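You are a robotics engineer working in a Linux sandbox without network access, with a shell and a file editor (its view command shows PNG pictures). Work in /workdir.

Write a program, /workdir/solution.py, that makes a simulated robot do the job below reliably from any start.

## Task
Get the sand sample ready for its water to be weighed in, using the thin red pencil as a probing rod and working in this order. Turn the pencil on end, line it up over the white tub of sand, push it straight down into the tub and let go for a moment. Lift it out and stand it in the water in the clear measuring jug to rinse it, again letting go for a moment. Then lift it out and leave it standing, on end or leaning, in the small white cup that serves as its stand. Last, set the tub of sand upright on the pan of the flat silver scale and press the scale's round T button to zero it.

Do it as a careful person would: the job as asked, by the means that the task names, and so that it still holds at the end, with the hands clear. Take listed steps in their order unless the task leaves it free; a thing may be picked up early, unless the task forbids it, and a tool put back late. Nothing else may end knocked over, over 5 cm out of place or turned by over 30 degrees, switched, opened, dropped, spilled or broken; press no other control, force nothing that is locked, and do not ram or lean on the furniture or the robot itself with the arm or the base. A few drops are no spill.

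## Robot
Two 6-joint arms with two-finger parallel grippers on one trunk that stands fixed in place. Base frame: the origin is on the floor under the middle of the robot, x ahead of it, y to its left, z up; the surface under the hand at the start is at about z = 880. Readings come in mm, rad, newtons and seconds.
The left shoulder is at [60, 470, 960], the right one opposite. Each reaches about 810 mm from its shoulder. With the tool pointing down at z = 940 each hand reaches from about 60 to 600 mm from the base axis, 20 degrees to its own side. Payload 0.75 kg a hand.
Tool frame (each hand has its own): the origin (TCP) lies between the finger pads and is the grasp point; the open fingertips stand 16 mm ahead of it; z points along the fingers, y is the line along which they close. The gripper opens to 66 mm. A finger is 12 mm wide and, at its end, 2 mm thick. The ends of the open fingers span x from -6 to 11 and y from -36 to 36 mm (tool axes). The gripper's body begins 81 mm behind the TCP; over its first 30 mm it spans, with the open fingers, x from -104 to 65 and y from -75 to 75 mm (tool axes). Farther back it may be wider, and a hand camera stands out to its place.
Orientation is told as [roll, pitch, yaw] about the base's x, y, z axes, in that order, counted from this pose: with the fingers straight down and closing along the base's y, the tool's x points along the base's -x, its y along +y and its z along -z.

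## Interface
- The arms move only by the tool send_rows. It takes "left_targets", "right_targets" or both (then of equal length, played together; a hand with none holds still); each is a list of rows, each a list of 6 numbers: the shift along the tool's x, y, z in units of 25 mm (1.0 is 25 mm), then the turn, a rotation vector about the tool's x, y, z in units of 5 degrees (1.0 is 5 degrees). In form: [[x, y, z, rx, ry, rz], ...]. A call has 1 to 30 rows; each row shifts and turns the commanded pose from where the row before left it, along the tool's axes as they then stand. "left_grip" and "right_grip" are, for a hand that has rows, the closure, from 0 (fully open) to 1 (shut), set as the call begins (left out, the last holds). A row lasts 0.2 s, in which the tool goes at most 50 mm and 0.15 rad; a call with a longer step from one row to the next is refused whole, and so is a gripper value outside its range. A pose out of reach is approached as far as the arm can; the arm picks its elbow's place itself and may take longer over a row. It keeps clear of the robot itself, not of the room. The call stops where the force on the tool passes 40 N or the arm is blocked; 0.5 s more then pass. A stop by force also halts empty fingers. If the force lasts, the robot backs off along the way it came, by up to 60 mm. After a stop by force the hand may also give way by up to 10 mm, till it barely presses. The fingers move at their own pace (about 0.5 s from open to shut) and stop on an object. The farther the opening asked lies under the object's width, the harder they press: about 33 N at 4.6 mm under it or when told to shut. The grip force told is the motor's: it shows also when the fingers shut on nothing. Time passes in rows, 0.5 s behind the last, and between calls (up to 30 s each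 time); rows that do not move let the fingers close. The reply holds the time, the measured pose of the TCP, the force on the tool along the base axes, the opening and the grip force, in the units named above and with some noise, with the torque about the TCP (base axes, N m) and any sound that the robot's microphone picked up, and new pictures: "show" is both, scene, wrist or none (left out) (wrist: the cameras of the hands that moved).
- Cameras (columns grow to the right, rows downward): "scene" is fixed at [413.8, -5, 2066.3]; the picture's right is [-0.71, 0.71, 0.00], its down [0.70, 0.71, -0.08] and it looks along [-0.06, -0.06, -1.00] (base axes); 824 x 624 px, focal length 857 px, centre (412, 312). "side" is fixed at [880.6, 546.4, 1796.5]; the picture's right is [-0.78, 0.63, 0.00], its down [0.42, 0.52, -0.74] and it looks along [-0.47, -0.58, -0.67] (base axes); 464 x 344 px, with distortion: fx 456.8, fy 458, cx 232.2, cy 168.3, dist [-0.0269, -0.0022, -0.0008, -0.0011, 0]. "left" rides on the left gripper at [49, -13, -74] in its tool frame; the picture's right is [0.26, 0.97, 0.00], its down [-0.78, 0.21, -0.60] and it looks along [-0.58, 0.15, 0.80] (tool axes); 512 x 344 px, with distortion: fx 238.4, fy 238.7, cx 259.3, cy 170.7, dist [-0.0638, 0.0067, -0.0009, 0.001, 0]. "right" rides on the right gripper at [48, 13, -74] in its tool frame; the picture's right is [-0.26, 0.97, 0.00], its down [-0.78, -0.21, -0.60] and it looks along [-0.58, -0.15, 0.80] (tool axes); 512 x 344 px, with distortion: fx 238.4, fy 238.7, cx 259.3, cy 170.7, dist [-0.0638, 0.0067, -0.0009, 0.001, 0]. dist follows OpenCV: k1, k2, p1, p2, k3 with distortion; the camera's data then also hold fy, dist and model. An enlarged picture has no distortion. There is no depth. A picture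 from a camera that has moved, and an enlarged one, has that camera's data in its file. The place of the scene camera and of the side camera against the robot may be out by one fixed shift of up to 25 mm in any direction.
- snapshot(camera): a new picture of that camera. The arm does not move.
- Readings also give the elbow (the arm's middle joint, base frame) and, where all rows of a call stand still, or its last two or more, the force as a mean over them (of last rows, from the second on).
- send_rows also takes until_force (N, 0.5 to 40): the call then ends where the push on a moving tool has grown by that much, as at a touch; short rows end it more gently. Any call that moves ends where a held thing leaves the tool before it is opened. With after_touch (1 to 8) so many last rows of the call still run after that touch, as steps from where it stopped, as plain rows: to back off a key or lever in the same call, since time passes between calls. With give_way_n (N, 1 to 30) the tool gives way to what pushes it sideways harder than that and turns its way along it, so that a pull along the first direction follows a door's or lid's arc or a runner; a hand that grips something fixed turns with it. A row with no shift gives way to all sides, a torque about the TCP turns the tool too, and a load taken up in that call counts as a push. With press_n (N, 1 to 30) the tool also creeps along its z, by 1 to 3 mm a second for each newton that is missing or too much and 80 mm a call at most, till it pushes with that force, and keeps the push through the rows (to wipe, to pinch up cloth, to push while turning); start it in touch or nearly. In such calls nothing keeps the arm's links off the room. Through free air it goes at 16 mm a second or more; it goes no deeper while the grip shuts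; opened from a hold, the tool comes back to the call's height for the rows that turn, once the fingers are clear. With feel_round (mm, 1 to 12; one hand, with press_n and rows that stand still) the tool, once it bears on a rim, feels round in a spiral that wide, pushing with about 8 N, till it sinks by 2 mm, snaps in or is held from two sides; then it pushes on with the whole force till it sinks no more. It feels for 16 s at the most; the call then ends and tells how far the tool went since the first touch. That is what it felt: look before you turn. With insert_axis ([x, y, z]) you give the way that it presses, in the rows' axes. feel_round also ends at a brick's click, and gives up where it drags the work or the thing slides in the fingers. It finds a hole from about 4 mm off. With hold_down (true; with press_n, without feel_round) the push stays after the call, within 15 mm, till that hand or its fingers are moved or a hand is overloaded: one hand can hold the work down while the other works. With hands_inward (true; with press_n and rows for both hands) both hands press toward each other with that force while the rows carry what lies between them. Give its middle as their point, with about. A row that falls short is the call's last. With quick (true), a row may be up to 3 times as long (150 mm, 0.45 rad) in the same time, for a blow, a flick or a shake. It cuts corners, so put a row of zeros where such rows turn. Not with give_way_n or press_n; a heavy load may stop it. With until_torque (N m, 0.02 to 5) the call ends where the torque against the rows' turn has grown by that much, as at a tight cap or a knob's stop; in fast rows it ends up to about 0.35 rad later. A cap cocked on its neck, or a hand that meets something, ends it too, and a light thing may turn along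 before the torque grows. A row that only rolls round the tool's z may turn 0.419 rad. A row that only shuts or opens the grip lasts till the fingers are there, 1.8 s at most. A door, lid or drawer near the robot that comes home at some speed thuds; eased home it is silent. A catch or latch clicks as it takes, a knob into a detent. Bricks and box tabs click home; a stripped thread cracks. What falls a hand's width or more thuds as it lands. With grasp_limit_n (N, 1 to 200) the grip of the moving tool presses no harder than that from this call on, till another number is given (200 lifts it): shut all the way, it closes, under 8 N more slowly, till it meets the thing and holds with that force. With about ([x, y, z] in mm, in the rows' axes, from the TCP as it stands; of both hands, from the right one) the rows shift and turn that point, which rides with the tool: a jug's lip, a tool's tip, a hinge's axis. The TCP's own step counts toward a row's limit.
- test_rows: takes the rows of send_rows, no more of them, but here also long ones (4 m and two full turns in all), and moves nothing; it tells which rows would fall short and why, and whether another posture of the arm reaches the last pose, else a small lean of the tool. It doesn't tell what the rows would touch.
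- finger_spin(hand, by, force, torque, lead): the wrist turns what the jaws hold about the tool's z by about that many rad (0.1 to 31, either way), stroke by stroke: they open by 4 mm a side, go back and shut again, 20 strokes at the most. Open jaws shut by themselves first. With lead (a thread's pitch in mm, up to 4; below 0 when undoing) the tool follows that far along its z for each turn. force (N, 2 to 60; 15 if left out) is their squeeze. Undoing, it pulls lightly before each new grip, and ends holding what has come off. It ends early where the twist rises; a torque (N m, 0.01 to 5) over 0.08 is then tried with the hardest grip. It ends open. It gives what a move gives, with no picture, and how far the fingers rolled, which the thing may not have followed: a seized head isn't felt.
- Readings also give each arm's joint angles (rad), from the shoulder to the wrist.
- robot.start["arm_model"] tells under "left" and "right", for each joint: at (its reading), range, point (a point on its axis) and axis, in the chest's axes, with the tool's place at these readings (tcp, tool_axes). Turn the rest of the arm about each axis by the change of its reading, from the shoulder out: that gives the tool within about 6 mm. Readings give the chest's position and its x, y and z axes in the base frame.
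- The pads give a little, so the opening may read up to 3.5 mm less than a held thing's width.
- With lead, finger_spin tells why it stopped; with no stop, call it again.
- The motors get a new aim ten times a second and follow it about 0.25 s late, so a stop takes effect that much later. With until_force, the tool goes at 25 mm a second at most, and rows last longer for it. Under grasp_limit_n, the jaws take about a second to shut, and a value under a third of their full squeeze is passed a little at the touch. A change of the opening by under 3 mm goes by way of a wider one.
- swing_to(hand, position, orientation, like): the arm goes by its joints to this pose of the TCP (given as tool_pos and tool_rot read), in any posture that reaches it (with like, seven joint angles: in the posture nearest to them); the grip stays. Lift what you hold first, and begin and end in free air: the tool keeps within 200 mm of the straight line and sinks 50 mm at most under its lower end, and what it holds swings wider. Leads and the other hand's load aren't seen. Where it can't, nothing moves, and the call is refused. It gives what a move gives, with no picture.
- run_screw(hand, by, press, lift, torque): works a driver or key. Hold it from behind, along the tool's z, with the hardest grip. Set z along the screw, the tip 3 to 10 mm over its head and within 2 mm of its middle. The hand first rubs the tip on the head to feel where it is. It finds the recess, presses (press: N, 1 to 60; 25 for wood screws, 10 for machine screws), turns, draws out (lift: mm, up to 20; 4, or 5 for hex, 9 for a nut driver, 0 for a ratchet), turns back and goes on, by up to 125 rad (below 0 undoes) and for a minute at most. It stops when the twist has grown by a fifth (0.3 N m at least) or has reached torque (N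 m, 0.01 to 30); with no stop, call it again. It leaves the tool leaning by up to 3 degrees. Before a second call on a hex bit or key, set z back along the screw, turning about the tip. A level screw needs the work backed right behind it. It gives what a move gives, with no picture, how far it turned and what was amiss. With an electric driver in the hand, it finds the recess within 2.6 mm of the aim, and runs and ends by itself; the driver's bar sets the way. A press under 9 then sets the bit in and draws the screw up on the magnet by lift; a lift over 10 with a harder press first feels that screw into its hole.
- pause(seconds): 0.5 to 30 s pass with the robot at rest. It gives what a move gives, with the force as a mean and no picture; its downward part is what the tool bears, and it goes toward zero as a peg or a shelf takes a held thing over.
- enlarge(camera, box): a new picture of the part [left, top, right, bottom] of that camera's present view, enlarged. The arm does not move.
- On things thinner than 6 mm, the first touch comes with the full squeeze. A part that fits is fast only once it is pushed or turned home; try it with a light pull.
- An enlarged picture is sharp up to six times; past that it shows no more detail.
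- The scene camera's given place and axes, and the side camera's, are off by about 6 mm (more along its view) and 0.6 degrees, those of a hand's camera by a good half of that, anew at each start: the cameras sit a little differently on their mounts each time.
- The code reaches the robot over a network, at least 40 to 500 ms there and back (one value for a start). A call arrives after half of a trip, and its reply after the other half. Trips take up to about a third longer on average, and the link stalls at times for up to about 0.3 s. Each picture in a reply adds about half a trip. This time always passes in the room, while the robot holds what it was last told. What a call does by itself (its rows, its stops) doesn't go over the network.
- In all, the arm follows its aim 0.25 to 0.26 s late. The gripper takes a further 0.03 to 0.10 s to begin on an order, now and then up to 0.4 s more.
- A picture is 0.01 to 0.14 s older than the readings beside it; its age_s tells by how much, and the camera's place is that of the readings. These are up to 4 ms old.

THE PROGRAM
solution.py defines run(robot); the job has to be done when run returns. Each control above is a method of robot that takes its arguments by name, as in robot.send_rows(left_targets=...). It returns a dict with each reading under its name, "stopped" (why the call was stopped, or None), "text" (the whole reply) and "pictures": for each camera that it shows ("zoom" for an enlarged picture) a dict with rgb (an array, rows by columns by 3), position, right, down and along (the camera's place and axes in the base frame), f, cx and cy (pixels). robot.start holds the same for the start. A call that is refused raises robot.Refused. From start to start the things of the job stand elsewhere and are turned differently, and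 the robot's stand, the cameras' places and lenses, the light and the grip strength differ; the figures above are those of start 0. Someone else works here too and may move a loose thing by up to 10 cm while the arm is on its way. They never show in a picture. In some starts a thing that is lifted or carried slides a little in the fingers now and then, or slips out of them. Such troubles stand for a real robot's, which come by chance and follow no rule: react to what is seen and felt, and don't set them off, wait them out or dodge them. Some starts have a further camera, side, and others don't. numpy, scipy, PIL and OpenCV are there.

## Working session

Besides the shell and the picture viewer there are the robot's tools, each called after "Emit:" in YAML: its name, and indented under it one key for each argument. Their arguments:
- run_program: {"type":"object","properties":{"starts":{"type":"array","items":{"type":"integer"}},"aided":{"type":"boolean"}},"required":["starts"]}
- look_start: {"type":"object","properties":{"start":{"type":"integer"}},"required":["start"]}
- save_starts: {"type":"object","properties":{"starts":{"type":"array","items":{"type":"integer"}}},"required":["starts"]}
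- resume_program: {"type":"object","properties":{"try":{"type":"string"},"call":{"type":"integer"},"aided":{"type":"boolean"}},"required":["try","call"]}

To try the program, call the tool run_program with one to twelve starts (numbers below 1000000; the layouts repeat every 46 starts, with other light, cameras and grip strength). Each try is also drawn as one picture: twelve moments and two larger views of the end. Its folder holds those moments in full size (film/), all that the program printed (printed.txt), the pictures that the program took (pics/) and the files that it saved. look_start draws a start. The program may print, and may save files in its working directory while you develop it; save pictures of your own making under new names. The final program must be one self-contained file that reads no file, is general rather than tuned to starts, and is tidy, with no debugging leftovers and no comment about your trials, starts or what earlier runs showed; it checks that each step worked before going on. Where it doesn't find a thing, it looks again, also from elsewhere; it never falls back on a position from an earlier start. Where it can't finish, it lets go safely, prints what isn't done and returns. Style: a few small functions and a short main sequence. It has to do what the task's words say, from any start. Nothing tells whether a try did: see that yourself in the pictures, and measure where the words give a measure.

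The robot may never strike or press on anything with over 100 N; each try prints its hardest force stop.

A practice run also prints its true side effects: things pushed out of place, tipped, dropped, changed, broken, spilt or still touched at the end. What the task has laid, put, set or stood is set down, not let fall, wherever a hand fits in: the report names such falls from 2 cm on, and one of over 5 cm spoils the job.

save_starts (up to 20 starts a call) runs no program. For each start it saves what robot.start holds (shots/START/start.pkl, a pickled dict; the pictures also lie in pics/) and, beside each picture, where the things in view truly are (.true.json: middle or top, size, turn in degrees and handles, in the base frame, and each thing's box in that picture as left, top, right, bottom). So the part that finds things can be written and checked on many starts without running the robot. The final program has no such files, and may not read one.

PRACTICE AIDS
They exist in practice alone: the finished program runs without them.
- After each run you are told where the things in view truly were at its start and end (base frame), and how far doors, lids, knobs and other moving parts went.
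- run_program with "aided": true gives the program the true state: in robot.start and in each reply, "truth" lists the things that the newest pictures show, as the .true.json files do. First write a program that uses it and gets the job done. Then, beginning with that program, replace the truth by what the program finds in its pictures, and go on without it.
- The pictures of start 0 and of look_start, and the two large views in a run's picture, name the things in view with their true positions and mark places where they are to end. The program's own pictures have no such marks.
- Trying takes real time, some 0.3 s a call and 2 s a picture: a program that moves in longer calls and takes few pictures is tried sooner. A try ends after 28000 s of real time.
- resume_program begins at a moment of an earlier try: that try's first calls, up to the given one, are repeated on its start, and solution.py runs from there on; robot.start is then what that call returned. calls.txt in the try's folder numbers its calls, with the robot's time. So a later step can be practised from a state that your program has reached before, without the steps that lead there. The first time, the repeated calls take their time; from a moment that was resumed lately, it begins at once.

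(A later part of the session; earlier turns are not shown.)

```bash
cd /workdir; cat src/2_vision.py src/2b_scene.py
```

```text
# ---------------------------------------------------------------- cameras

class View:
    """A picture with its camera."""

    def __init__(self, picture):
        self.rgb, self.dist = picture["rgb"], picture.get("dist", np.zeros(5))
        self.focal = np.array([picture["f"], picture.get("fy", picture["f"])])
        self.centre = np.array([picture["cx"], picture["cy"]])
        self.pose = move(picture["position"])
        self.pose[:3, :3] = Rotation.from_matrix(np.array([picture[k] for k in ("right", "down", "along")]).T).as_matrix()

    def pixels(self, points):
        p = (points - origin(self.pose)) @ self.pose[:3, :3]
        x, y = np.moveaxis(p[..., :2] / np.maximum(p[..., 2:], 1), -1, 0)
        k1, k2, p1, p2, k3 = self.dist
        r = np.minimum(x * x + y * y, 3)
        gain = 1 + r * (k1 + r * (k2 + r * k3)) + 2 * p1 * y + 2 * p2 * x
        return np.stack([x * gain + p2 * r, y * gain + p1 * r], -1) * self.focal + self.centre

    @cached_property
    def edges(self):
        """The edges' direction as a doubled angle; faint edges count nearly as much as strong ones."""
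        smooth = blur(np.log(self.rgb + 10.0), 0.7)
        slope = (cv2.Sobel(smooth, -1, 1, 0) + 1j * cv2.Sobel(smooth, -1, 0, 1)) / 8
        field = (slope ** 2).mean(-1) / ((abs(slope) ** 2).mean(-1) + 0.02 ** 2)
        return np.dstack([field.real, field.imag])

    @cached_property
    def redness(self):
        red, green, blue = np.moveaxis(np.float32(self.rgb), -1, 0)
        return blur((red - 2 * green + blue) / (red + green + blue + 60), 0.7)


def sample(image, pixels):
    u = np.clip(pixels.reshape(-1, *pixels.shape[-2:]) - 0.5, -1e4, 1e4).astype(np.float32)
    values = [cv2.remap(image, u[i:i + 30000], None, cv2.INTER_LINEAR) for i in range(0, len(u), 30000)]
    return np.concatenate(values).reshape(pixels.shape[:-1] + image.shape[2:])


def blur(image, sigma):
    return cv2.GaussianBlur(np.float32(image), (0, 0), sigma)


def brightness(rgb):
    return np.log(rgb.mean(-1, dtype=np.float32) + 10)


def grid(xs, ys, z):
    return np.stack(np.broadcast_arrays(*np.meshgrid(xs, ys), z), -1).astype(float)


def strokes(corners, count):
    """Short strokes spread evenly along a line through the corners."""
    corners = np.array(corners, float)
    run = np.r_[0, np.cumsum(length(np.diff(corners, axis=0)))]
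    at = (np.arange(count) + 0.5) * run[-1] / count + [[-0.5], [0.5]]
    return np.stack([np.interp(at, run, axis) for axis in corners.T], -1)


def circle(radius, z, count=36):
    return strokes(origin(turn(Z, np.arange(361)) @ move([radius, 0, z])), count)


def box(x0, x1, y0, y1, z, count):
    return strokes([[x0, y0, z], [x1, y0, z], [x1, y1, z], [x0, y1, z], [x0, y0, z]], count)


def edge_match(views, outline, sigma):
    """A score for poses: how well the outline's strokes lie on edges of the views."""
    fields = [blur(view.edges, sigma) for view in views]

    def score(poses):
        total = 0
        for view, field in zip(views, fields):
            a, b = (view.pixels(placed(poses, ends)) for ends in outline)
            (x, y), seen = np.moveaxis(b - a, -1, 0), sample(field, (a + b) / 2)
            total += (((y * y - x * x) * seen[..., 0] - 2 * x * y * seen[..., 1]) / (x * x + y * y + 1e-9)).mean(-1)
        return total / len(views)

    return score


# ---------------------------------------------------------------- finding the hands

PLANE = grid(np.arange(130, 920), np.arange(-520, 560), BENCH)
FINGERTIPS = np.array([[[15.1, -40.7, -8.3], [7.9, -34.7, 17.7], [-1.6, -32.7, 17.7], [-0.6, -32.7, -2.3]],
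                       [[16.1, 33.3, -8.3], [7.9, 33.3, 17.7], [-1.6, 33.3, 17.7], [-6.9, 33.3, -2.3]]])


def grain(view):
    """The fine pattern of the bench as seen from straight above, and where it is bare wood."""
    top = sample(view.rgb, view.pixels(PLANE))
    red, green, blue = np.moveaxis(top + 1.0, -1, 0)
    bare = cv2.erode(np.float32((red > 0.95 * blue) & (red < 1.35 * green) & (green > 60)), np.ones((5, 5)))
    fine, coarse = (blur(brightness(top) * bare, sigma) / (blur(bare, sigma) + 1e-4) for sigma in (1.2, 5))
    return np.clip((fine - coarse) * bare, -0.06, 0.06), bare


def match_grain(view, known, reach, half):
    """Points of the bench where the view shows them, and where they are in the known pattern."""
    pattern, bare = grain(view)
    near = length(PLANE - origin(view.pose)) < 560
    pairs = []
    for i, j in itertools.product(*(range(70, size - 70, half) for size in bare.shape)):
        patch, around = (np.s_[i - r:i + r, j - r:j + r] for r in (half, half + reach))
        if near[i, j] and bare[patch].mean() > 0.7:
            fit = cv2.matchTemplate(known[around], pattern[patch], cv2.TM_CCOEFF_NORMED)
            _, best, _, (x, y) = cv2.minMaxLoc(fit)
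            if best > 0.4 and 0 < min(x, y) and max(x, y) < 2 * reach:
                peak = [(a - c) / (a - 2 * b + c) / 2 for a, b, c in (fit[y, x - 1:x + 2], fit[y - 1:y + 2, x])]
                pairs.append([PLANE[i, j], PLANE[i, j] + [x - reach + peak[0], y - reach + peak[1], 0]])
    return np.reshape(pairs, (-1, 2, 3)).swapaxes(0, 1)


def mount_camera(views, camera, mirror):
    """The true place of a hand's camera on the tool, from the outline of the open fingers in its views."""
    def contrast(errors):
        corners = views[0].pixels(placed(hand @ move(-errors[:, None]), FINGERTIPS * [1, mirror, 1]))
        edges = np.diff(corners, axis=2)
        out = 1.5 * mirror * edges[..., ::-1] * [[[1, -1]], [[-1, 1]]] / length(edges)[..., None]
        on = corners[:, :, :-1] + np.multiply.outer(np.linspace(0.1, 0.9, 6), edges)
        return sum(np.tanh(sample(image, on + out) - sample(image, on - out)).mean((0, 2, 3)) for image in images)

    hand, images = views[0].pose @ np.linalg.inv(camera), [blur(brightness(view.rgb), 1) for view in views]
    return move(search(contrast, np.zeros(3), [3, 3, 4], count=800)[0]) @ camera


# ---------------------------------------------------------------- finding the things

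BUTTON = np.array([-105, -65, 901.])
DISPLAY = grid(np.arange(-119, -91, 0.5), np.arange(-31, 31, 0.5), PAN)
SPOUT = strokes([[x, y, JUG.rim] for x, y in ((-46, -38), (-68, -9.5), (-71, 0), (-68, 9.5), (-46, 38))], 15)
HANDLE_AND_SPOUT = np.hstack([SPOUT] + [strokes([[62, y, 1020], [87, y, 1017]], 6) for y in (-9.5, 9.5)])
OUTLINES = {
    SCALE: np.hstack([box(-132.6, 96.2, -98.7, 98.7, PAN, 40), box(-117, -93, -30, 30, PAN, 12),
                      circle(9, 0, 8) + BUTTON]),
    TUB: np.hstack([circle(59, 964), circle(51, 898, 24)]),
    CUP: np.hstack([circle(32.5, 964), circle(26, 883, 24)]),
    JUG: np.hstack([circle(59, 1025), circle(50, 932, 24), circle(41, 898, 16), circle(48, 880, 16)]),
}
# Where the pencil's red ends: a point (toward the camera, sideways, along), the way out of the red, a weight.
RED_EDGES = np.array([[0, 3.7 * side, along, 0, side, 0, 1] for side in (-1, 1)
                      for along in (*range(16, 146, 11), 162, 166)]
                     + [[3.5, 0, 10, 0, 0, -1, 2], [3.5, 0, 146, 0, 0, 1, 3], [3.5, 0, 159, 0, 0, -1, 3],
                        [-3, 0, 169, -0.5, 0, 0.9, 3]])


def fit_outline(views, thing, places, lift=0):
    """The best pose and its score, searching from the likeliest of the places (x, y, heading)."""
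    def poses(v):
        return move(v * [1, 1, 0] + lift * Z) @ turn(Z, v[..., 2])

    coarse, fine = (edge_match(views, OUTLINES[thing], sigma) for sigma in (3, 1))
    ranks = np.argsort(-np.concatenate([coarse(poses(part)) for part in np.array_split(places, len(places) // 4000 + 1)]))
    fits = [search(lambda v: fine(poses(v)), places[i], [3, 3, 3 * (thing is SCALE)], 10, 150) for i in ranks[:8]]
    values, score = max(fits, key=lambda fit: fit[1])
    return poses(values), score


def around(pose, reach):
    """Places (x, y, heading) on a grid round the pose."""
    offsets = np.arange(-reach, reach + 1, 4)
    return grid(pose[0, 3] + offsets, pose[1, 3] + offsets, bearing(pose[:3, 0])).reshape(-1, 3)


def find_mixer(views):
    """Tubes round the mixer, from the near corner of its green foot, if that is to be seen."""
    red, green, blue = np.moveaxis(np.float32([sample(v.rgb, v.pixels(PLANE + 20 * Z)) for v in views]), -1, 0)
    painted = ((green > 1.2 * red + 8) & (green > blue)).any(0) & (PLANE[..., 1] > 100)
    x, y, _ = PLANE[cv2.erode(np.uint8(painted), np.ones((9, 9))) > 0].T
    return [[x.min() + back, y[x < x.min() + 40].min() + 105, -99, 115, BENCH, 1320] for back in (105, 235) if len(x)]


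def display(view, scale):
    return blur(sample(brightness(view.rgb), view.pixels(placed(scale, DISPLAY))), 1.5)


def pencil_match(views, ends, step):
    """How well pencils, given by their foot and a second point, fit the red in the views."""
    total = 0
    for view in views:
        poses = pointing(ends[:, 0], ends[:, 1], origin(view.pose) - ends[:, 0])
        inside, outside = (sample(view.redness, view.pixels(placed(poses, RED_EDGES[:, :3] + way * RED_EDGES[:, 3:6])))
                           for way in (-step, step))
        total += np.tanh((inside - outside) / (0.5 * abs(inside) + 0.08)) @ RED_EDGES[:, 6]
    return total / RED_EDGES[:, 6].sum() / len(views)


def fit_pencil(views, guesses, spread, doubt, axes=np.eye(4)):
    """The pencil's foot and a second point of it, in these axes, and the score of the fit."""
    def score(step):
        return lambda v: pencil_match(views, placed(axes, v.reshape(-1, 2, 3)), step) - doubt(v.reshape(-1, 2, 3))

    guesses = guesses.reshape(-1, 6)
    rough = [search(score(3.7), guesses[i], spread, 6) for i in np.argsort(-score(3.7)(guesses))[:5]]
    values, best = search(score(1.8), max(rough, key=lambda fit: fit[1])[0], np.minimum(spread, 2), 16)
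    return values.reshape(2, 3), best


def fit_held(views, tool, hold):
    """How the pencil now sits in the fingers. It lies between the pads, and most likely as it did before."""
    def doubt(ends):
        top = ends[:, 0] + 150 * unit(ends[:, 1] - ends[:, 0])
        slid, swung = top - known[1], ends[:, 0] - top - known[0] + known[1]
        change = np.log1p((length(slid) / 4) ** 2) + np.log1p((length(swung) / 8) ** 2)
        return 0.02 * change + (top[:, 1] / 15) ** 2 + (swung[:, 1] / 35) ** 2

    known = placed(np.linalg.inv(hold), np.outer([0, 150], Z)) * [1, 0, 1]
    guesses = known + RANDOM.normal(size=(4000, 2, 3)) * [[50, 0, 50], [5, 0, 5]] * RANDOM.random((4000, 1, 1))
    along = unit(guesses[:, 1] - guesses[:, 0])
    guesses[:, 1] -= along * RANDOM.normal(size=(4000, 1)) * RANDOM.random((4000, 1)) * 12
    guesses[:, 0] = guesses[:, 1] - 150 * along
    ends, score = fit_pencil(views, guesses, [4, 2, 4, 2, 1, 2], doubt, tool)
    if score < 0.1:
        raise Trouble("the pencil is not to be seen in the hand")
    return np.linalg.inv(pointing(*ends, hold[0, :3]))


class Bench:
    """What is known of the bench: its pattern, where the things stand, and where the pencil is."""

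    def __init__(self, robot):
        self.robot, self.sunk, self.things, self.mixer = robot, 0.0, {}, []
        self.pencil, self.pencil_in, self.pencil_views, self.stood_in = None, None, [], None

    def learn(self):
        """Take in the bench's pattern and the scale's zero from an overview, whose height the scale's size tells."""
        view = self.overview()
        match, scale = edge_match([view], OUTLINES[SCALE], 1), self.find(SCALE, [view], [])
        error, _ = search(lambda v: match(move(v[:, :3]) @ scale @ turn(Z, v[:, 3])), np.zeros(4), [3, 3, 12, .5], 20)
        self.zero = display(view, move(error[:3]) @ scale @ turn(Z, error[3]))[10:-10, 10:-10]
        self.sunk, view.pose = self.sunk + error[2], move(-error[2] * Z) @ view.pose
        self.pattern = grain(view)[0]
        return view

    def zoom(self, pixel):
        """The quarter of the overhead picture round a pixel, at twice its sharpness."""
        plain = self.robot.start["pictures"]["scene"]["rgb"]
        size = np.array(plain.shape[1::-1]) // 2
        x, y = corner = np.int32(np.clip(pixel - size / 2, 0, size))
        reply = self.robot.enlarge(camera="scene", box=np.r_[corner, corner + size].tolist())
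        view = View(reply["pictures"]["zoom"])
        gain = np.median((plain[y:y + size[1], x:x + size[0]] + 1.0) / (view.rgb[::2, ::2] + 1.0), (0, 1))
        view.rgb, view.pose = np.uint8(np.clip(view.rgb * gain, 0, 255)), move(-self.sunk * Z) @ view.pose
        return view

    def closeup(self, thing):
        return self.zoom(View(self.robot.start["pictures"]["scene"]).pixels(self.place(thing) + thing.rim * Z))

    def overview(self):
        quarters = [[self.zoom(np.array([x, y])) for x in (0, 9999)] for y in (0, 9999)]
        view = quarters[0][0]
        view.rgb = np.vstack([np.hstack([quarter.rgb for quarter in row]) for row in quarters])
        return view

    def place(self, thing):
        return origin(self.things[thing])

    def fit(self, thing, views, places, others, lift=0):
        """The thing's best pose and its score, from those of the places where none of the others stands."""
        for other in set(others) - {thing, SCALE} if thing in VESSELS else ():
            places = places[length((places - self.place(other))[:, :2]) > 70]
        return fit_outline(views, thing, places, lift)

    def find(self, thing, views, others):
        headings = (-24, -12, 0, 12, 24) if thing is SCALE else (0,)
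        places = np.vstack([grid(range(200, 820, 5), range(-360, 440, 5), h).reshape(-1, 3) for h in headings])
        pose, score = self.fit(thing, views, places, others)
        if score < 0.3 / len(views):
            raise Trouble(f"the {thing.name} is not to be seen")
        if thing is TUB and length(origin(pose) - self.place(SCALE)) < SCALE.radius:
            pose, _ = self.fit(TUB, views, around(pose, 4), others, PAN - BENCH)
        if thing is JUG:
            pose = pose @ turn(Z, edge_match(views, HANDLE_AND_SPOUT, 1)(pose @ turn(Z, np.arange(360))).argmax())
        return pose

    def survey(self, views):
        for count, thing in enumerate(OUTLINES):
            self.things[thing] = self.find(thing, views, list(OUTLINES)[:count])

    def check(self, thing, views):
        """Refine a thing's place from near by; it must not have been moved."""
        known = self.things[thing]
        (pose, score), (_, elsewhere) = (self.fit(thing, views, around(known, reach), self.things, known[2, 3])
                                         for reach in (4, 120))
        if score < max(0.1, elsewhere / 1.25):
            raise Trouble(f"the {thing.name} is no longer where it was")
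        self.things[thing] = pose

    def shows_zero(self, view):
        return cv2.matchTemplate(display(view, self.things[SCALE]), self.zero, cv2.TM_CCOEFF_NORMED).max() > 0.85

    def pencil_guesses(self, view, vessel):
        """Pencils that lean on the vessel's rim or, without a vessel, lie along the red on the bench."""
        if vessel:
            radii = np.column_stack([0.8 * np.sqrt(RANDOM.random(6000)), np.ones(6000)]) * (vessel.radius - 6)
            ends = origin(turn(Z, RANDOM.uniform(0, 360, radii.shape)) @ move(radii[..., None] * X))
            return ends + self.place(vessel) + np.outer([FOOT, vessel.rim], Z)
        top = sample(view.redness, view.pixels(PLANE + 4 * Z))
        red = PLANE[blur(top, 1) - cv2.morphologyEx(top, cv2.MORPH_OPEN, np.ones((13, 13))) > 0.08] + 4 * Z
        a, b = RANDOM.choice(np.vstack([red, PLANE[::99, ::99].reshape(-1, 3) + 4 * Z]), (2, 20000))
        a, b = (end[abs(length(b - a) - 110) < 40] for end in (a, b))
        return placed(pointing((a + b) / 2, b, Z), np.outer([-80, 80], Z))

    def fit_resting(self, views, vessel, guesses=None):
        def off_rim(ends):
            gap = length((ends[:, 1] - self.place(vessel))[:, :2]) - vessel.radius + 6
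            return (gap / 25) ** 2 + ((ends[:, 0, 2] - FOOT) / 25) ** 2

        def under_vessel(ends):
            points = np.linspace(ends[:, 0], ends[:, 1], 5)
            return sum((length((points - self.place(v))[..., :2]) < v.radius - 12).any(0) for v in VESSELS)

        if guesses is None:
            guesses = np.vstack([self.pencil_guesses(view, vessel) for view in views])
        return fit_pencil(views, guesses, [3, 3, bool(vessel), 3, 3, 0], off_rim if vessel else under_vessel)

    def find_pencil(self, views, vessels):
        fits = {vessel: self.fit_resting(views, vessel) for vessel in vessels}
        vessel = max(fits, key=lambda vessel: fits[vessel][1])
        ends, _ = fits[vessel]
        if max(pencil_match([view], ends[None], 2.5)[0] for view in views) < (0.35 if vessel else 0.45):
            raise Trouble("the pencil is not to be seen")
        self.pencil, self.pencil_in, self.pencil_views = pointing(*ends, -Z), vessel, views

    def check_pencil(self, view):
        """Refine the pencil's pose by a new view from near by; it must not have been moved."""
        reach = (self.pencil_in.rim - self.pencil[2, 3]) / self.pencil[2, 2] if self.pencil_in else 160
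        scatter = RANDOM.normal(size=(3000, 2, 3)) * RANDOM.random((3000, 2, 1)) * [10, 10, 0]
        guesses = placed(self.pencil, np.outer([0, reach], Z)) + scatter
        self.pencil_views = self.pencil_views + [view]
        ends, _ = self.fit_resting(self.pencil_views, self.pencil_in, guesses)
        elsewhere = ends if self.pencil_in else self.fit_resting([view], None)[0]
        here, there = pencil_match([view], np.array([ends, elsewhere]), 2.5)
        if here < max(0.15, there - 0.2):
            raise Trouble("the pencil is no longer where it was")
        self.pencil = pointing(*ends, self.pencil[:3, 0])

    def obstacles(self, handled=(), carried=None):
        """Upright tubes (x, y, inner and outer radius, bottom, top); things not being handled get a margin."""
        tubes = list(self.mixer)
        for thing, pose in self.things.items():
            margin, (x, y, lift) = 0 if thing in handled else 4, origin(pose)
            if thing in VESSELS and thing is not carried:
                tubes.append([x, y, thing.radius - 3 - margin, thing.radius + margin, BENCH, thing.rim + lift + margin])
            if thing is JUG:
                tubes += [[x, y, -99, 13, BENCH, 1023] for x, y, _ in placed(pose, np.outer([-60, 73, 90], X))]
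            if thing is SCALE and margin:
                corners = placed(pose, grid([-75, 40], [-42, 42], 0).reshape(-1, 3))
                tubes += [[x, y, -99, 72, BENCH, PAN + 3] for x, y, _ in corners]
        if self.pencil_in not in (None, *handled):
            tubes += [[x, y, -99, 14, BENCH, z + 10] for x, y, z in placed(self.pencil, np.outer([115, 140, 165], Z))]
        return tubes
```

```bash
cd /workdir; cat dev/log.py; echo ------; cat dev/offline.py; echo ------; cat dev/o1.py; echo -----; cat dev/sum.py; echo ----; cat dev/inj0.py; cat build.sh
```

```text
# ======== dev logging
import pickle,time,traceback,builtins
np.set_printoptions(suppress=True,precision=1,linewidth=170)
ARMS=[]; OUT=open('out.txt','w'); TR={}; ST=dict(calls=0,clock=0,bench=None,pics=0)
def say(*a): builtins.print(f"[{ST['calls']} {ST['clock']:.0f}s]",*a,file=OUT,flush=True)
def print(*a): builtins.print(*a); say('##',*a)
NAMES={TUB:'sand tub',JUG:'measuring jug',CUP:'dosing cup',SCALE:'kitchen scale pan'}
class Spy:
    def __init__(s,r): s.r=r; s.start=r.start; s.Refused=r.Refused; s.note(r.start)
    def note(s,r):
        for x in r.get('truth',[]):
            o=TR.get(x['name']); k='centre' if 'centre' in x else 'top'
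            if o and x['name']!='pencil' and k in x and length(np.subtract(o[k],x[k]))>3: say('   truth moved',x['name'],o[k],'->',x[k]) if not any(len(a.load)==len(TUB_BODY) for a in ARMS) else 0
            if o and x['name']=='pencil' and length(np.subtract(o[k],x[k]))>15 and not any(a.hold is not None for a in ARMS): say('   pencil moved',o[k],'->',x[k],[origin(a.pose) for a in ARMS])
            TR[x['name']]=x
        ST['clock']=r.get('clock',ST['clock'])
    def __getattr__(s,n):
        def f(**k):
            r=getattr(s.r,n)(**k); ST['calls']+=1; s.note(r)
            if r.get('stopped'): say('   STOP',r['stopped'])
            return r
        return f
def true_place(k):
    t=TR[NAMES[k]]
    if k is SCALE: return np.array(t['top'])*[1,1,0]
    return origin(move(np.array(t['centre'])*[1,1,0])@turn(Z,t['yaw'])@move(-14.7*X*(k is JUG)))
def offs(p):
    "scene frame minus true frame, near p"
    A=ST.get('A'); return np.r_[np.r_[p[:2],1]@A,0] if A is not None else np.zeros(3)
def tp(P):
    lean=np.degrees(np.arccos(np.clip(P[2,2],-1,1))); c=origin(P@move(82*Z)); s=f"c{c} lean {lean:.0f} az {bearing(P[:3,2]):.0f}"
    if 'pencil' in TR:
        t=TR['pencil']; lo,hi=t['foot_top_z']; tl=np.degrees(np.arccos(np.clip((hi-lo-8)/164,0,1)))
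        s+=f" | err {c-offs(c)-t['centre']} true lean {tl:.0f} az {(t['yaw'])%360-180:.0f} lo {lo:.0f}"
    return s
def wrapf(o,n,after,before=None):
    f=o[n] if isinstance(o,dict) else getattr(o,n)
    def g(*a,**k):
        if before: before(*a,**k)
        r=f(*a,**k)
        if after: after(r,*a,**k)
        return r
    o.__setitem__(n,g) if isinstance(o,dict) else setattr(o,n,g)
def draw(name,views,pts):
    ims=[]
    for v in views:
        u=v.pixels(pts); im=v.rgb
        if im.shape[1]>600:
            c=np.clip(u.mean(0)-[256,172],0,np.array(im.shape[1::-1])-[512,344]).astype(int); im=im[c[1]:c[1]+344,c[0]:c[0]+512]; u=u-c
        im=cv2.resize(im,None,fx=1.5,fy=1.5,interpolation=cv2.INTER_CUBIC)
        for p in u*1.5: 
            if abs(p).max()<3000: cv2.circle(im,tuple(int(x) for x in p),1,(0,255,255),-1)
        ims.append(im)
    cv2.imwrite(f"v{ST['calls']:03d}_{name}.jpg",np.hstack(ims)[...,::-1])
G=globals()
wrapf(Arm,'__init__',lambda r,a,*k:ARMS.append(a))
def a_survey(r,b,v):
    ST['bench']=b
    if 'A' not in ST and all(n in TR for n in NAMES.values()):
        P=np.array([b.place(k)[:2] for k in NAMES]); T=np.array([true_place(k)[:2] for k in NAMES]); z=P@[1,1j]; w=(P-T)@[1,1j]
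        c=np.linalg.lstsq(np.c_[z,np.ones(4)],w,rcond=None)[0]; ST['A']=np.array([[c[0].real,c[0].imag],[-c[0].imag,c[0].real],[c[1].real,c[1].imag]])
    say('survey',*[f"{k.name}{b.place(k)}" for k in b.things],'jugyaw %.0f'%bearing(b.things[JUG][:3,0]),TR.get(NAMES[JUG],{}).get('yaw'),'sunk %.1f'%b.sunk)
wrapf(Bench,'survey',a_survey)
def b_learn(a,b,v,q): ST['pre']=a.pose_at(q),len(a.sights)
def a_learn(r,a,b,v,q):
    p,n=ST['pre']; P=a.pose_at(q); say('  learn',a.side,origin(P)-origin(p),'%.1fdeg'%length(twist(p,P)),'' if len(a.sights)>n else 'NO MATCH',a.errors if len(a.sights)==3 else '')
wrapf(Arm,'learn',a_learn,b_learn)
wrapf(G,'mount_camera',lambda r,v,c,m:say('mount',origin(r)-origin(c)))
def pack(v): return dict(jpg=cv2.imencode('.png',v.rgb)[1],pose=v.pose,focal=v.focal,centre=v.centre,dist=v.dist)
def dump(name,views,**k): pickle.dump(dict(views=[pack(v) for v in views],truth=dict(TR),A=ST.get('A'),**k),open(f"d{ST['calls']:03d}_{name}.pkl",'wb'))
wrapf(G,'fit_held',None,lambda views,tool,hold:dump('held',views,tool=tool,hold=hold))
wrapf(G,'plan_watch',lambda r,b,a,o,p:say('  watch',a.side,r.round(),'side-on %.2f'%abs(unit(origin(a.pose_at(r))-p)@o.pose[:3,1])))
def a_fo(r,views,k,places,lift=0):
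    ST.setdefault('fo',[]).append(f"{origin(r[0])[:2]} {r[1]:.2f}")
wrapf(G,'fit_outline',a_fo)
_check=Bench.check
def check(b,k,views):
    ST['fo']=[]; old=b.place(k).copy()
    try: _check(b,k,views)
    finally:
        say('  check',k.name,ST['fo'],'shift',b.place(k)-old,'err',b.place(k)-offs(b.place(k))-true_place(k) if NAMES[k] in TR else '','yaw %.0f'%bearing(b.things[k][:3,0]))
        draw(k.name,views,placed(b.things[k],OUTLINES[k][0]))
Bench.check=check
def a_fp(r,views,guesses,spread,doubt=None,axes=np.eye(4)):
    if r[1]<0.16 and spread[0]==3: return
    e=placed(axes,r[0]); P=pointing(*e,X+.1*Y); say('  fit_pencil %.2f'%r[1],[round(float(pencil_match([v],e[None],2.5)[0]),2) for v in views],tp(P))
    draw('pencil%d'%len(ST.setdefault('n',[])),views,placed(P,np.outer([0,40,80,120,146,159,168],Z))); ST['n'].append(0)
wrapf(G,'fit_pencil',a_fp)
tl=lambda T:int(np.degrees(np.arccos(np.clip(-T[2,2],-1,1))))
wrapf(G,'plan_pick',lambda r,b,arms,t:say('PICK for',t.name,r[0].side,'al',tl(r[1]),'u' if r[1][2,0]>0 else 'd','s%.0f'%placed(r[1],np.array([[PAD,0,9]]))[0,2],'tilt',tl(b.pencil@r[1])))
wrapf(G,'plan_stand',lambda r,b,a,v:say('STAND',v.name,'tilt',tl(r),'q',a.joints(r).round(),'az %.0f'%bearing((r@np.linalg.inv(a.hold))[:3,2])))
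wrapf(G,'plan_tub',lambda r,b,arms:say('TUB',r[0].side,'tilt',tl(r[1]),'side',r[3],'short',origin(r[2]@np.linalg.inv(r[1]))))
wrapf(Arm,'grip',lambda r,a,w,*k:say('  grip',a.side,w,'->',a.width,'tcp',origin(a.pose)))
wrapf(Arm,'carry',lambda r,a,h,b:say('  hold',origin(np.linalg.inv(h)@move(151*Z)) if len(b)==15 else origin(h),'al',tl(h),'ytilt %.1f'%np.degrees(h[2,1]),'w',a.width))
wrapf(Arm,'settle',lambda r,a,*k:say('  settle',origin(a.pose)-origin(a.pose_at(a.q)),'w',a.width))
wrapf(Arm,'ease',None,lambda a:say('  ease at',origin(a.pose),'short',origin(a.pose)-origin(a.pose_at(a.q)),'F',a.reply[a.side+'_wrist_force'],tp(a.pose@np.linalg.inv(a.hold)) if len(a.load)==15 else TR['sand tub']['foot_top_z'] if len(a.load) else ''))
def a_disp(r,v,s):
    z=ST.setdefault('zero',r); say('  zero %.2f'%cv2.matchTemplate(r,z[10:-10,10:-10],cv2.TM_CCOEFF_NORMED).max()); cv2.imwrite(f"zero{ST['calls']}.png",np.uint8(np.exp(np.hstack([z,r]))-10))
wrapf(G,'display',a_disp)
wrapf(G,'find_mixer',lambda r,v:ST.update(mixer=r))
wrapf(G,'get_ready',lambda r,b,a:say('mixer err',(np.array(b.mixer[0][:2])-offs(np.array(b.mixer[0][:3]))[:2]-TR['mixing bowl']['centre'][:2]) if b.mixer and 'mixing bowl' in TR else b.mixer))
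_run=run
def run(robot):
    try: _run(Spy(robot))
    except Exception: say(traceback.format_exc()); builtins.print('CRASH')
    say('end cpu %.0f'%time.process_time())
------
exec(open('dev/common.py').read())
for f in('2b_scene','3_arm','4_plan','5_job'): exec(open(f'src/{f}.py').read())
class Fake:
    def __init__(s,n): s.start=start(n)
    def enlarge(s,camera,box):
        p=dict(s.start['pictures']['scene']); x0,y0,x1,y1=box; k=824/(x1-x0)
        p['rgb']=cv2.resize(p['rgb'][y0:y1,x0:x1],(824,624),interpolation=cv2.INTER_CUBIC); p['f']*=k; p['cx']=(p['cx']-x0)*k; p['cy']=(p['cy']-y0)*k
        return {'pictures':{'zoom':p}}
def wrap(a): return (a+180)%360-180
def true_bench(n):
    t=truth(n); b=Bench.__new__(Bench); b.things={}; b.pencil_in=None
    for k,name in((TUB,'sand tub'),(CUP,'dosing cup'),(JUG,'measuring jug')):
        b.things[k]=move(np.array(t[name]['centre'])*[1,1,0])@turn(Z,t[name]['yaw'])@move(-14.7*X*(k is JUG))
    b.things[SCALE]=move(np.array(t['kitchen scale pan']['top'])*[1,1,0])
    m=b.bowl=t.get('mixing bowl',{'centre':{6:[690,460],9:[690,460],26:[740,460],40:[640,510]}.get(n%46)})['centre']; b.mixer=[[m[0]+x,m[1]-5,-99,115,BENCH,1320] for x in(0,130)]
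    T=move(t['pencil']['centre'])@turn(Z,t['pencil']['yaw']); b.pencil=pointing(origin(T@move(82*X)),origin(T),-Z)
    return b,t
------
exec(open('dev/offline.py').read())
for n in eval(sys.argv[1]):
    b,t=true_bench(n); f=Fake(n); arms=[Arm(f,s) for s in('left','right')]; out=[]; t0=time.time()
    for a in arms: a.q=PARKED
    tilt=lambda T:int(np.degrees(np.arccos(np.clip(-T[2,2],-1,1))))
    try:
        for v in VESSELS:
            a,h=plan_pick(b,arms,v); a.q=a.joints(lifted_out(b,a,b.pencil@h,h,b.pencil_in)); a.hold=h; pk=b.pencil@h; b.pencil_in=None
            g=plan_stand(b,a,v); P=g@np.linalg.inv(h); c=stand_options(b,a,h,v)[1].min()
            out.append(f"{a.side[0]} al{tilt(h)}{'u' if h[2,0]>0 else 'd'} s{placed(h,np.array([[PAD,0,9]]))[0,2]:.0f} t{tilt(pk)}>{tilt(g)} c{c:.1f}")
            if v is TUB: P=tipped(P,origin(P),P[:3,2],30)
            b.pencil,b.pencil_in=pointing(origin(P),origin(P@move(Z)),-Z),v
            plan_watch(b,arms[a.side=="left"],a,b.place(v)+v.rim*Z)
        a,h,fin,side=plan_tub(b,arms); out.append(f"{a.side[0]} t{tilt(h)}{'u' if h[2,0]>0 else 'd'} side{side} turn{length(twist(h,fin)):.0f} short{length(origin(fin@np.linalg.inv(h))):.0f}")
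        fx=[[b.bowl[0]-130+150+d,b.bowl[1]-745-150,-99,150,BENCH,950] for d in(-40,0,80,160)]; mk=t['marker pen']['centre']; mk=[[mk[0],mk[1]+d,-99,11,BENCH,899] for d in range(-60,61,15)]
        pth=[move(b.place(TUB))@h]+carry_path(move(b.place(TUB))@h,move(b.place(SCALE)+18*Z)@fin,side)+[move(b.place(SCALE)+18*Z)@fin]
        pth=np.array([p for u,w in zip(pth,pth[1:]) for p in steps(u,w,15,5)]); out.append('belt%.0f mark%.0f low%.0f'%(clearance(pth,hand_body(48)[54:],np.array(fx)-[0,0,0,0,0,0]).min(),clearance(pth,hand_body(48),mk).min(),(placed(pth,hand_body(48)[54:,:3])[...,2]-hand_body(48)[54:,3]).min()))
        for v in(TUB,SCALE): plan_watch(b,arms[a.side=="left"],a,b.place(v)+v.rim*Z)
        b.things[TUB]=move(b.place(SCALE)+18*Z); a,p=plan_press(b,arms); out.append(f"{a.side[0]} t{tilt(p)}")
    except Trouble as e: out.append('!! '+str(e))
    print(n,' | '.join(out),f'{time.time()-t0:.0f}s',flush=True)
-----
import sys,glob,re,numpy as np
for d in sorted(glob.glob(f'/workdir/runs/{sys.argv[1]}*'),key=lambda d:int(d.split('start')[1])):
    L=open(d+'/out.txt').read().split('\n'); o=[]; lm=0; nm=0; nl=0
    for i,l in enumerate(L):
        t=re.sub(r'^\[(\d+) \d+s\]\s*','',l); c=re.match(r'\[(\d+)',l); c=c and c[1]
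        if t.startswith('survey') and not o: m=re.search(r'jugyaw (\S+) (\S+)',t); o.append(f"yaw{(float(m[1])-float(m[2])+180)%360-180:+.0f}")
        elif t.startswith('mixer err'): o.append('mx'+re.sub(r'\s+',' ',t[10:40]))
        elif t.startswith('PICK'): o.append('| '+t.split(' ',2)[2].replace('al ','a').replace('tilt ','t').replace('left','L').replace('right','R'))
        elif t.startswith('TUB'): o.append('| '+' '.join(t.split()[:6]))
        elif t.startswith('ease') and 'lean' in t:
            m=re.search(r'err \[(.*?)\].* lo (\d+)',t); e=np.array(m[1].split(),float); o.append(f"e{np.linalg.norm(e[:2]):.0f},{e[2]:.0f} lo{m[2]}")
        elif t.startswith('ease') and t.endswith('.0]'): o.append('lo'+t.split('[')[-1][:3])
        elif t.startswith('grip') and ' 0 -> ' in t: o.append('w'+t.split()[4])
        elif t.startswith('## Done') and ('probing' in t or 'rinsing' in t or 'cup' in t):
            m=re.search(r'err \[(.*?)\] true lean (\d+) az (\S+)',L[i-1]); 
            if m: o.append(f"rest{m[2]}@{m[3]} e{np.linalg.norm(np.array(m[1].split(),float)):.0f}")
        elif t.startswith('## While') or t.startswith('## Not') or t.startswith('STOP') or 'Error' in t: o.append(f'\n   !![{c}] '+t[:120]+'\n  ')
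        elif t.startswith('truth moved') or t.startswith('pencil moved'):
            v=re.findall(r'\[([-\d., ]+)\]',t); dd=np.linalg.norm(np.subtract(eval(v[0]),eval(v[1])))
            if dd>(50 if 'pencil' in t else 3): o.append(f"<{c}:{t.split('[')[0].replace('truth moved','').strip()} {dd:.0f}>")
        elif t.startswith('learn'):
            nl+=1; nm+='NO' in t
            if nl>6: lm=max(lm,np.linalg.norm(np.array(re.search(r'\[(.*?)\]',t)[1].split(),float)))
        elif t.startswith('zero') and o: o.append('z'+t.split()[1])
        elif t.startswith('end'): o.append(f'learnmax{lm:.0f} nomatch{nm} {l}')
    print(d.split('/')[-1],' '.join(o))
----
def kind():
    if 'kind' not in ST:
        j=TR['measuring jug']['centre'][:2]; ST['kind']=TAB[min(TAB,key=lambda k:length(np.subtract(k,j)))]; say('INJECT',ST['kind'])
    return ST['kind']
def once(*k):
    if kind()[:len(k)]==k and not ST.get('done'): ST['done']=1; say('## While injecting',kind()); return True
def drop(a):
    a.grip(14,.6); a.grip(0,.6)
ST['picks']=0
_lift=Arm.lift
def lift(a,goal):
    if len(a.load)==15:
        ST['picks']+=1
        if once('lift',ST['picks']): a.line(blend(a.pose,goal,kind()[2])); drop(a)
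    _lift(a,goal)
Arm.lift=lift
_travel=Arm.travel
def travel(a,goal,ob):
    if len(a.load)==15 and once('carry',ST['picks']):
        _travel(a,a.q+(goal-a.q)*kind()[2],ob); drop(a)
    _travel(a,goal,ob)
Arm.travel=travel
def shift(b,k): b.things[k]=move(np.r_[kind()[2],0])@b.things[k]
wrapf(G,'line_up',None,lambda b,a,h,v:once('stale',v.name) and shift(b,v))
wrapf(G,'plan_tub',None,lambda b,arms:(once('stale2','tub') and shift(b,TUB)) or (once('stale2','scale') and shift(b,SCALE)))
wrapf(G,'plan_press',None,lambda b,arms:once('stale3','scale') and shift(b,SCALE))
_chk=Bench.check
def chk(b,k,views):
    if kind()==('never',k.name): raise Trouble('injected')
    _chk(b,k,views)
Bench.check=chk
_fp=Bench.find_pencil
def fp(b,views,vessels):
    if len(vessels)>1 and len(views)==1 and kind()[0]=='blind': raise Trouble('injected')
    _fp(b,views,vessels)
Bench.find_pencil=fp
#!/bin/sh
cat src/*.py "$@" > solution.py && python3 -m py_compile solution.py && wc -l solution.py
```

```bash
cd /workdir; head -90 runs/028_start44/out.txt | cut -c1-220; ls runs/028_start44
```

```text
[6 4s]   zero 1.00
[14 34s] mount [ 3.  -1.3 -6.4]
[14 34s]   learn left [  1.2 -15.   -0.8] 1.7deg  
[14 34s]   learn left [ 0.8  1.6 -0.6] 0.7deg  
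[14 34s]   learn left [-3.8 -3.9 -3.4] 0.9deg  [-2.3 -9.6  0.5  0.3  0.3  0.1  0.1  0.  -0.4 -1.1 -0.8 -0.4]
[22 64s] mount [ 6.7  3.  -6.9]
[22 64s]   learn right [  5.1 -13.3   2.3] 2.9deg  
[22 64s]   learn right [-1.8  1.3 -0.6] 0.6deg  
[22 64s]   learn right [-0.4 -0.  -0.1] 0.2deg  [-0.3 -9.7  3.7 -0.4 -0.1  0.1  0.2  0.2  0.2 -2.7 -0.3 -0.4]
[26 64s] survey scale[ 634.4 -145.     0. ] tub[342.1 -89.9   0. ] cup[609.8  55.2   0. ] jug[568.8 228.8   0. ] jugyaw 86 88.0 sunk 1.7
[26 64s] INJECT ('stale', 'cup', (-60, 40))
[26 64s]   fit_pencil 0.83 [0.84] c[303.6 156.9 884. ] lean 90 az -93 | err [-0.2  2.  -0. ] true lean 90 az -93 lo 880
[26 64s]   fit_pencil 0.20 [0.19] c[ 322.6 -139.   964.8] lean 17 az -95 | err [  18.3 -294.3   80.8] true lean 90 az -93 lo 880
[26 64s] mixer err [-11.   -0.3]
[26 64s] ## Done: finding the things
[26 64s] PICK for tub right al 65 u s143 tilt 24
[28 76s]   learn right [-2.3 -0.9 -1.9] 0.3deg  
[28 76s]   fit_pencil 0.81 [0.84, 0.82] c[303.7 157.2 884. ] lean 90 az -93 | err [-0.1  2.3 -0. ] true lean 90 az -93 lo 880
[28 76s]   fit_pencil 0.80 [0.82] c[303.7 157.2 884. ] lean 90 az -93 | err [-0.1  2.4 -0. ] true lean 90 az -93 lo 880
[29 79s]   grip right 30 -> 29.9 tcp [297.7  77.3 963.2]
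[32 82s]   settle [-0.6  0.3 -0.5] w 29.9
[33 83s]   learn right [ 0.1 -0.1  0. ] 0.1deg  
[33 83s]   fit_pencil 0.81 [0.84, 0.82, 0.81] c[303.7 157.2 884. ] lean 90 az -93 | err [-0.2  2.3  0. ] true lean 90 az -93 lo 880
[33 83s]   fit_pencil 0.80 [0.81] c[303.6 157.1 884. ] lean 90 az -93 | err [-0.3  2.2 -0. ] true lean 90 az -93 lo 880
[34 86s]   ease at [300.4  96.6 904.3] short [-0.2  1.9  8.4] F [1.3, 0.5, 5.9] 
[36 89s]   grip right 0 -> 0.0 tcp [300.4  96.4 907.2]
[36 89s] ## While probing the sand: the right hand shut to 0.0 mm
[37 90s]   grip left 66.0 -> 66.0 tcp [ 280.2  457.4 1161.1]
[38 92s]   grip left 66 -> 66.0 tcp [ 280.2  457.4 1161.1]
[39 93s]   grip right 30.0 -> 29.6 tcp [300.7  96.2 907.5]
[41 97s]   grip right 66 -> 66.0 tcp [299.   86.3 974.3]
[46 102s] survey scale[ 634.4 -145.     0. ] tub[342.1 -89.9   0. ] cup[609.8  55.2   0. ] jug[569.1 228.5   0. ] jugyaw 86 88.0 sunk 1.7
[46 102s]   fit_pencil 0.83 [0.84] c[296.1 157.4 884. ] lean 90 az -93 | err [0.2 2.6 0. ] true lean 89 az -92 lo 878
[46 102s]   fit_pencil 0.20 [0.18] c[ 333.7 -141.9  964.2] lean 18 az -124 | err [  37.3 -297.2   80.2] true lean 89 az -92 lo 878
[46 102s] PICK for tub right al 65 u s143 tilt 25
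[48 112s]   learn right [ 0.2 -0.1 -0.2] 0.0deg  
[48 112s]   fit_pencil 0.82 [0.84, 0.83] c[296.  157.7 884. ] lean 90 az -92 | err [0.1 2.8 0. ] true lean 89 az -92 lo 878
[48 112s]   fit_pencil 0.81 [0.83] c[296.  158.1 884. ] lean 90 az -92 | err [0.2 3.3 0. ] true lean 89 az -92 lo 878
[49 115s]   grip right 30 -> 30.0 tcp [291.4  77.3 968.9]
[54 120s]   settle [-0.5  1.5  2.5] w 30.0
[55 121s]   learn right [-0.   0.   0.1] 0.1deg  
[55 121s]   fit_pencil 0.81 [0.84, 0.83, 0.82] c[296.  157.7 884. ] lean 90 az -92 | err [0.2 2.8 0. ] true lean 89 az -92 lo 878
[55 121s]   fit_pencil 0.81 [0.83] c[296.  157.9 884. ] lean 90 az -93 | err [0.1 3.  0. ] true lean 89 az -92 lo 878
[56 124s]   ease at [290.4  94.6 899. ] short [-2.9 -0.6  3.2] F [-8.3, -19.0, 3.7] 
[58 128s]   grip right 0 -> 6.6 tcp [289.6  95.5 901.1]
[58 128s]   hold [13.2 -3.7 12.7] al 64 ytilt 0.7 w 6.6
[59 131s]    STOP stopped in row 11 (right hand): the held thing left the tool; the commanded pose is now the measured one
[59 131s] ## While probing the sand: the right arm stopped: stopped in row 11 (right hand): the held thing left the tool; the commanded pose is now the measured one
[60 132s]   grip left 66.0 -> 66.0 tcp [ 279.4  457.4 1161.6]
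[61 134s]   grip left 66 -> 66.0 tcp [ 279.4  457.4 1161.7]
[62 135s]   grip right 30.0 -> 30.0 tcp [ 274.    59.7 1014.1]
[64 138s]   grip right 66 -> 66.1 tcp [ 273.5   49.4 1084.4]
[69 143s] survey scale[ 634.4 -145.     0. ] tub[342.1 -89.9   0. ] cup[609.8  55.2   0. ] jug[569.1 228.5   0. ] jugyaw 86 88.0 sunk 1.7
[69 143s]   fit_pencil 0.29 [0.33] c[243.1  51.3 884. ] lean 90 az -89 | err [  5.  -93.6 880. ] true lean 90 az 91 lo 0
[69 143s]   fit_pencil 0.21 [0.2] c[ 322.7 -139.2  965.1] lean 17 az -96 | err [  84.3 -284.4  961.1] true lean 90 az 91 lo 0
[77 174s]   learn left [ 0.2 -0.3 -0.6] 0.7deg  
[77 174s]   learn left [ 2.9  2.5 -2.1] 1.1deg  
[77 174s]   learn left [-3.6 -2.1 -4.2] 0.9deg  
[85 204s]   learn right [-0.6  0.1  0.7] 0.1deg  
[85 204s]   learn right [ 0.  -0.3  0.1] 0.1deg  
[85 204s]   learn right [-0.3  0.2 -0.2] 0.2deg  
[89 204s] survey scale[ 634.2 -145.     0. ] tub[342.1 -89.6   0. ] cup[610.3  54.7   0. ] jug[569.8 228.6   0. ] jugyaw 87 88.0 sunk 1.7
[89 204s] ## While probing the sand: the pencil is not to be seen
[90 226s]   grip left 66.0 -> 66.0 tcp [ 280.1  455.9 1160.4]
[91 228s]   grip left 66 -> 66.0 tcp [ 280.1  455.9 1160.4]
[92 229s]   grip right 66.0 -> 66.1 tcp [ 279.2 -491.6 1160.6]
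[93 230s]   grip right 66 -> 66.1 tcp [ 279.1 -491.6 1160.6]
[97 230s] survey scale[ 634.4 -145.     0. ] tub[342.1 -89.9   0. ] cup[609.7  55.1   0. ] jug[569.  228.5   0. ] jugyaw 86 88.0 sunk 1.7
[97 230s]   fit_pencil 0.28 [0.34] c[243.   51.1 884. ] lean 90 az -89 | err [  4.8 -93.8 880. ] true lean 90 az 91 lo 0
[97 230s]   fit_pencil 0.21 [0.2] c[ 319.6 -140.   965.8] lean 17 az -89 | err [  81.2 -285.2  961.8] true lean 90 az 91 lo 0
[105 262s]   learn left [ 0.2 -0.1 -0.5] 0.6deg  
[105 262s]   learn left [ 2.8  1.9 -1.9] 1.1deg  
[105 262s]   learn left [-2.9 -1.8 -3.3] 0.9deg  
[113 292s]   learn right [0.4 0.  0.4] 0.1deg  
[113 292s]   learn right [ 0.5 -0.4  0.1] 0.1deg  
[113 292s]   learn right [-0.7  0.5 -0.3] 0.1deg  
[117 292s] survey scale[ 634.2 -145.1    0. ] tub[341.9 -89.    0. ] cup[610.3  54.6   0. ] jug[569.6 228.5   0. ] jugyaw 87 88.0 sunk 1.7
[117 292s] ## While probing the sand: the pencil is not to be seen
[118 317s]   grip left 66.0 -> 66.0 tcp [ 281.4  456.5 1161.9]
[119 318s]   grip left 66 -> 66.0 tcp [ 281.3  456.5 1161.9]
[120 320s]   grip right 66.0 -> 66.1 tcp [ 279.8 -491.8 1160.6]
[121 321s]   grip right 66 -> 66.1 tcp [ 279.8 -491.8 1160.7]
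[125 321s] survey scale[ 634.4 -145.     0. ] tub[342.1 -89.9   0. ] cup[609.8  55.2   0. ] jug[569.  228.5   0. ] jugyaw 86 88.0 sunk 1.7
[125 321s]   fit_pencil 0.27 [0.33] c[243.   52.8 884. ] lean 90 az -89 | err [  4.9 -92.1 880. ] true lean 90 az 91 lo 0
[125 321s]   fit_pencil 0.20 [0.21] c[ 319.6 -140.   965.7] lean 17 az -89 | err [  81.2 -285.2  961.7] true lean 90 az 91 lo 0
[133 352s]   learn left [ 0.3  0.5 -0.4] 0.6deg  
[133 352s]   learn left [ 2.3  1.2 -1.6] 1.1deg  
[133 352s]   learn left [-3.2 -1.8 -3.8] 0.9deg  
[141 383s]   learn right [-0.1 -0.1 -0.1] 0.1deg  
[141 383s]   learn right [ 0.1 -0.1  0.2] 0.0deg  
calls.txt
film
film.png
out.txt
pics
printed.txt
solution.py
v026_pencil0.jpg
v026_pencil1.jpg
v028_pencil2.jpg
v028_pencil3.jpg
v033_pencil4.jpg
v033_pencil5.jpg
v046_pencil6.jpg
v046_pencil7.jpg
v048_pencil8.jpg
v048_pencil9.jpg
v055_pencil10.jpg
v055_pencil11.jpg
v069_pencil12.jpg
v069_pencil13.jpg
v097_pencil14.jpg
v097_pencil15.jpg
v125_pencil16.jpg
v125_pencil17.jpg
v153_pencil18.jpg
v153_pencil19.jpg
v181_pencil20.jpg
v181_pencil21.jpg
v209_pencil22.jpg
v209_pencil23.jpg
zero6.png
```

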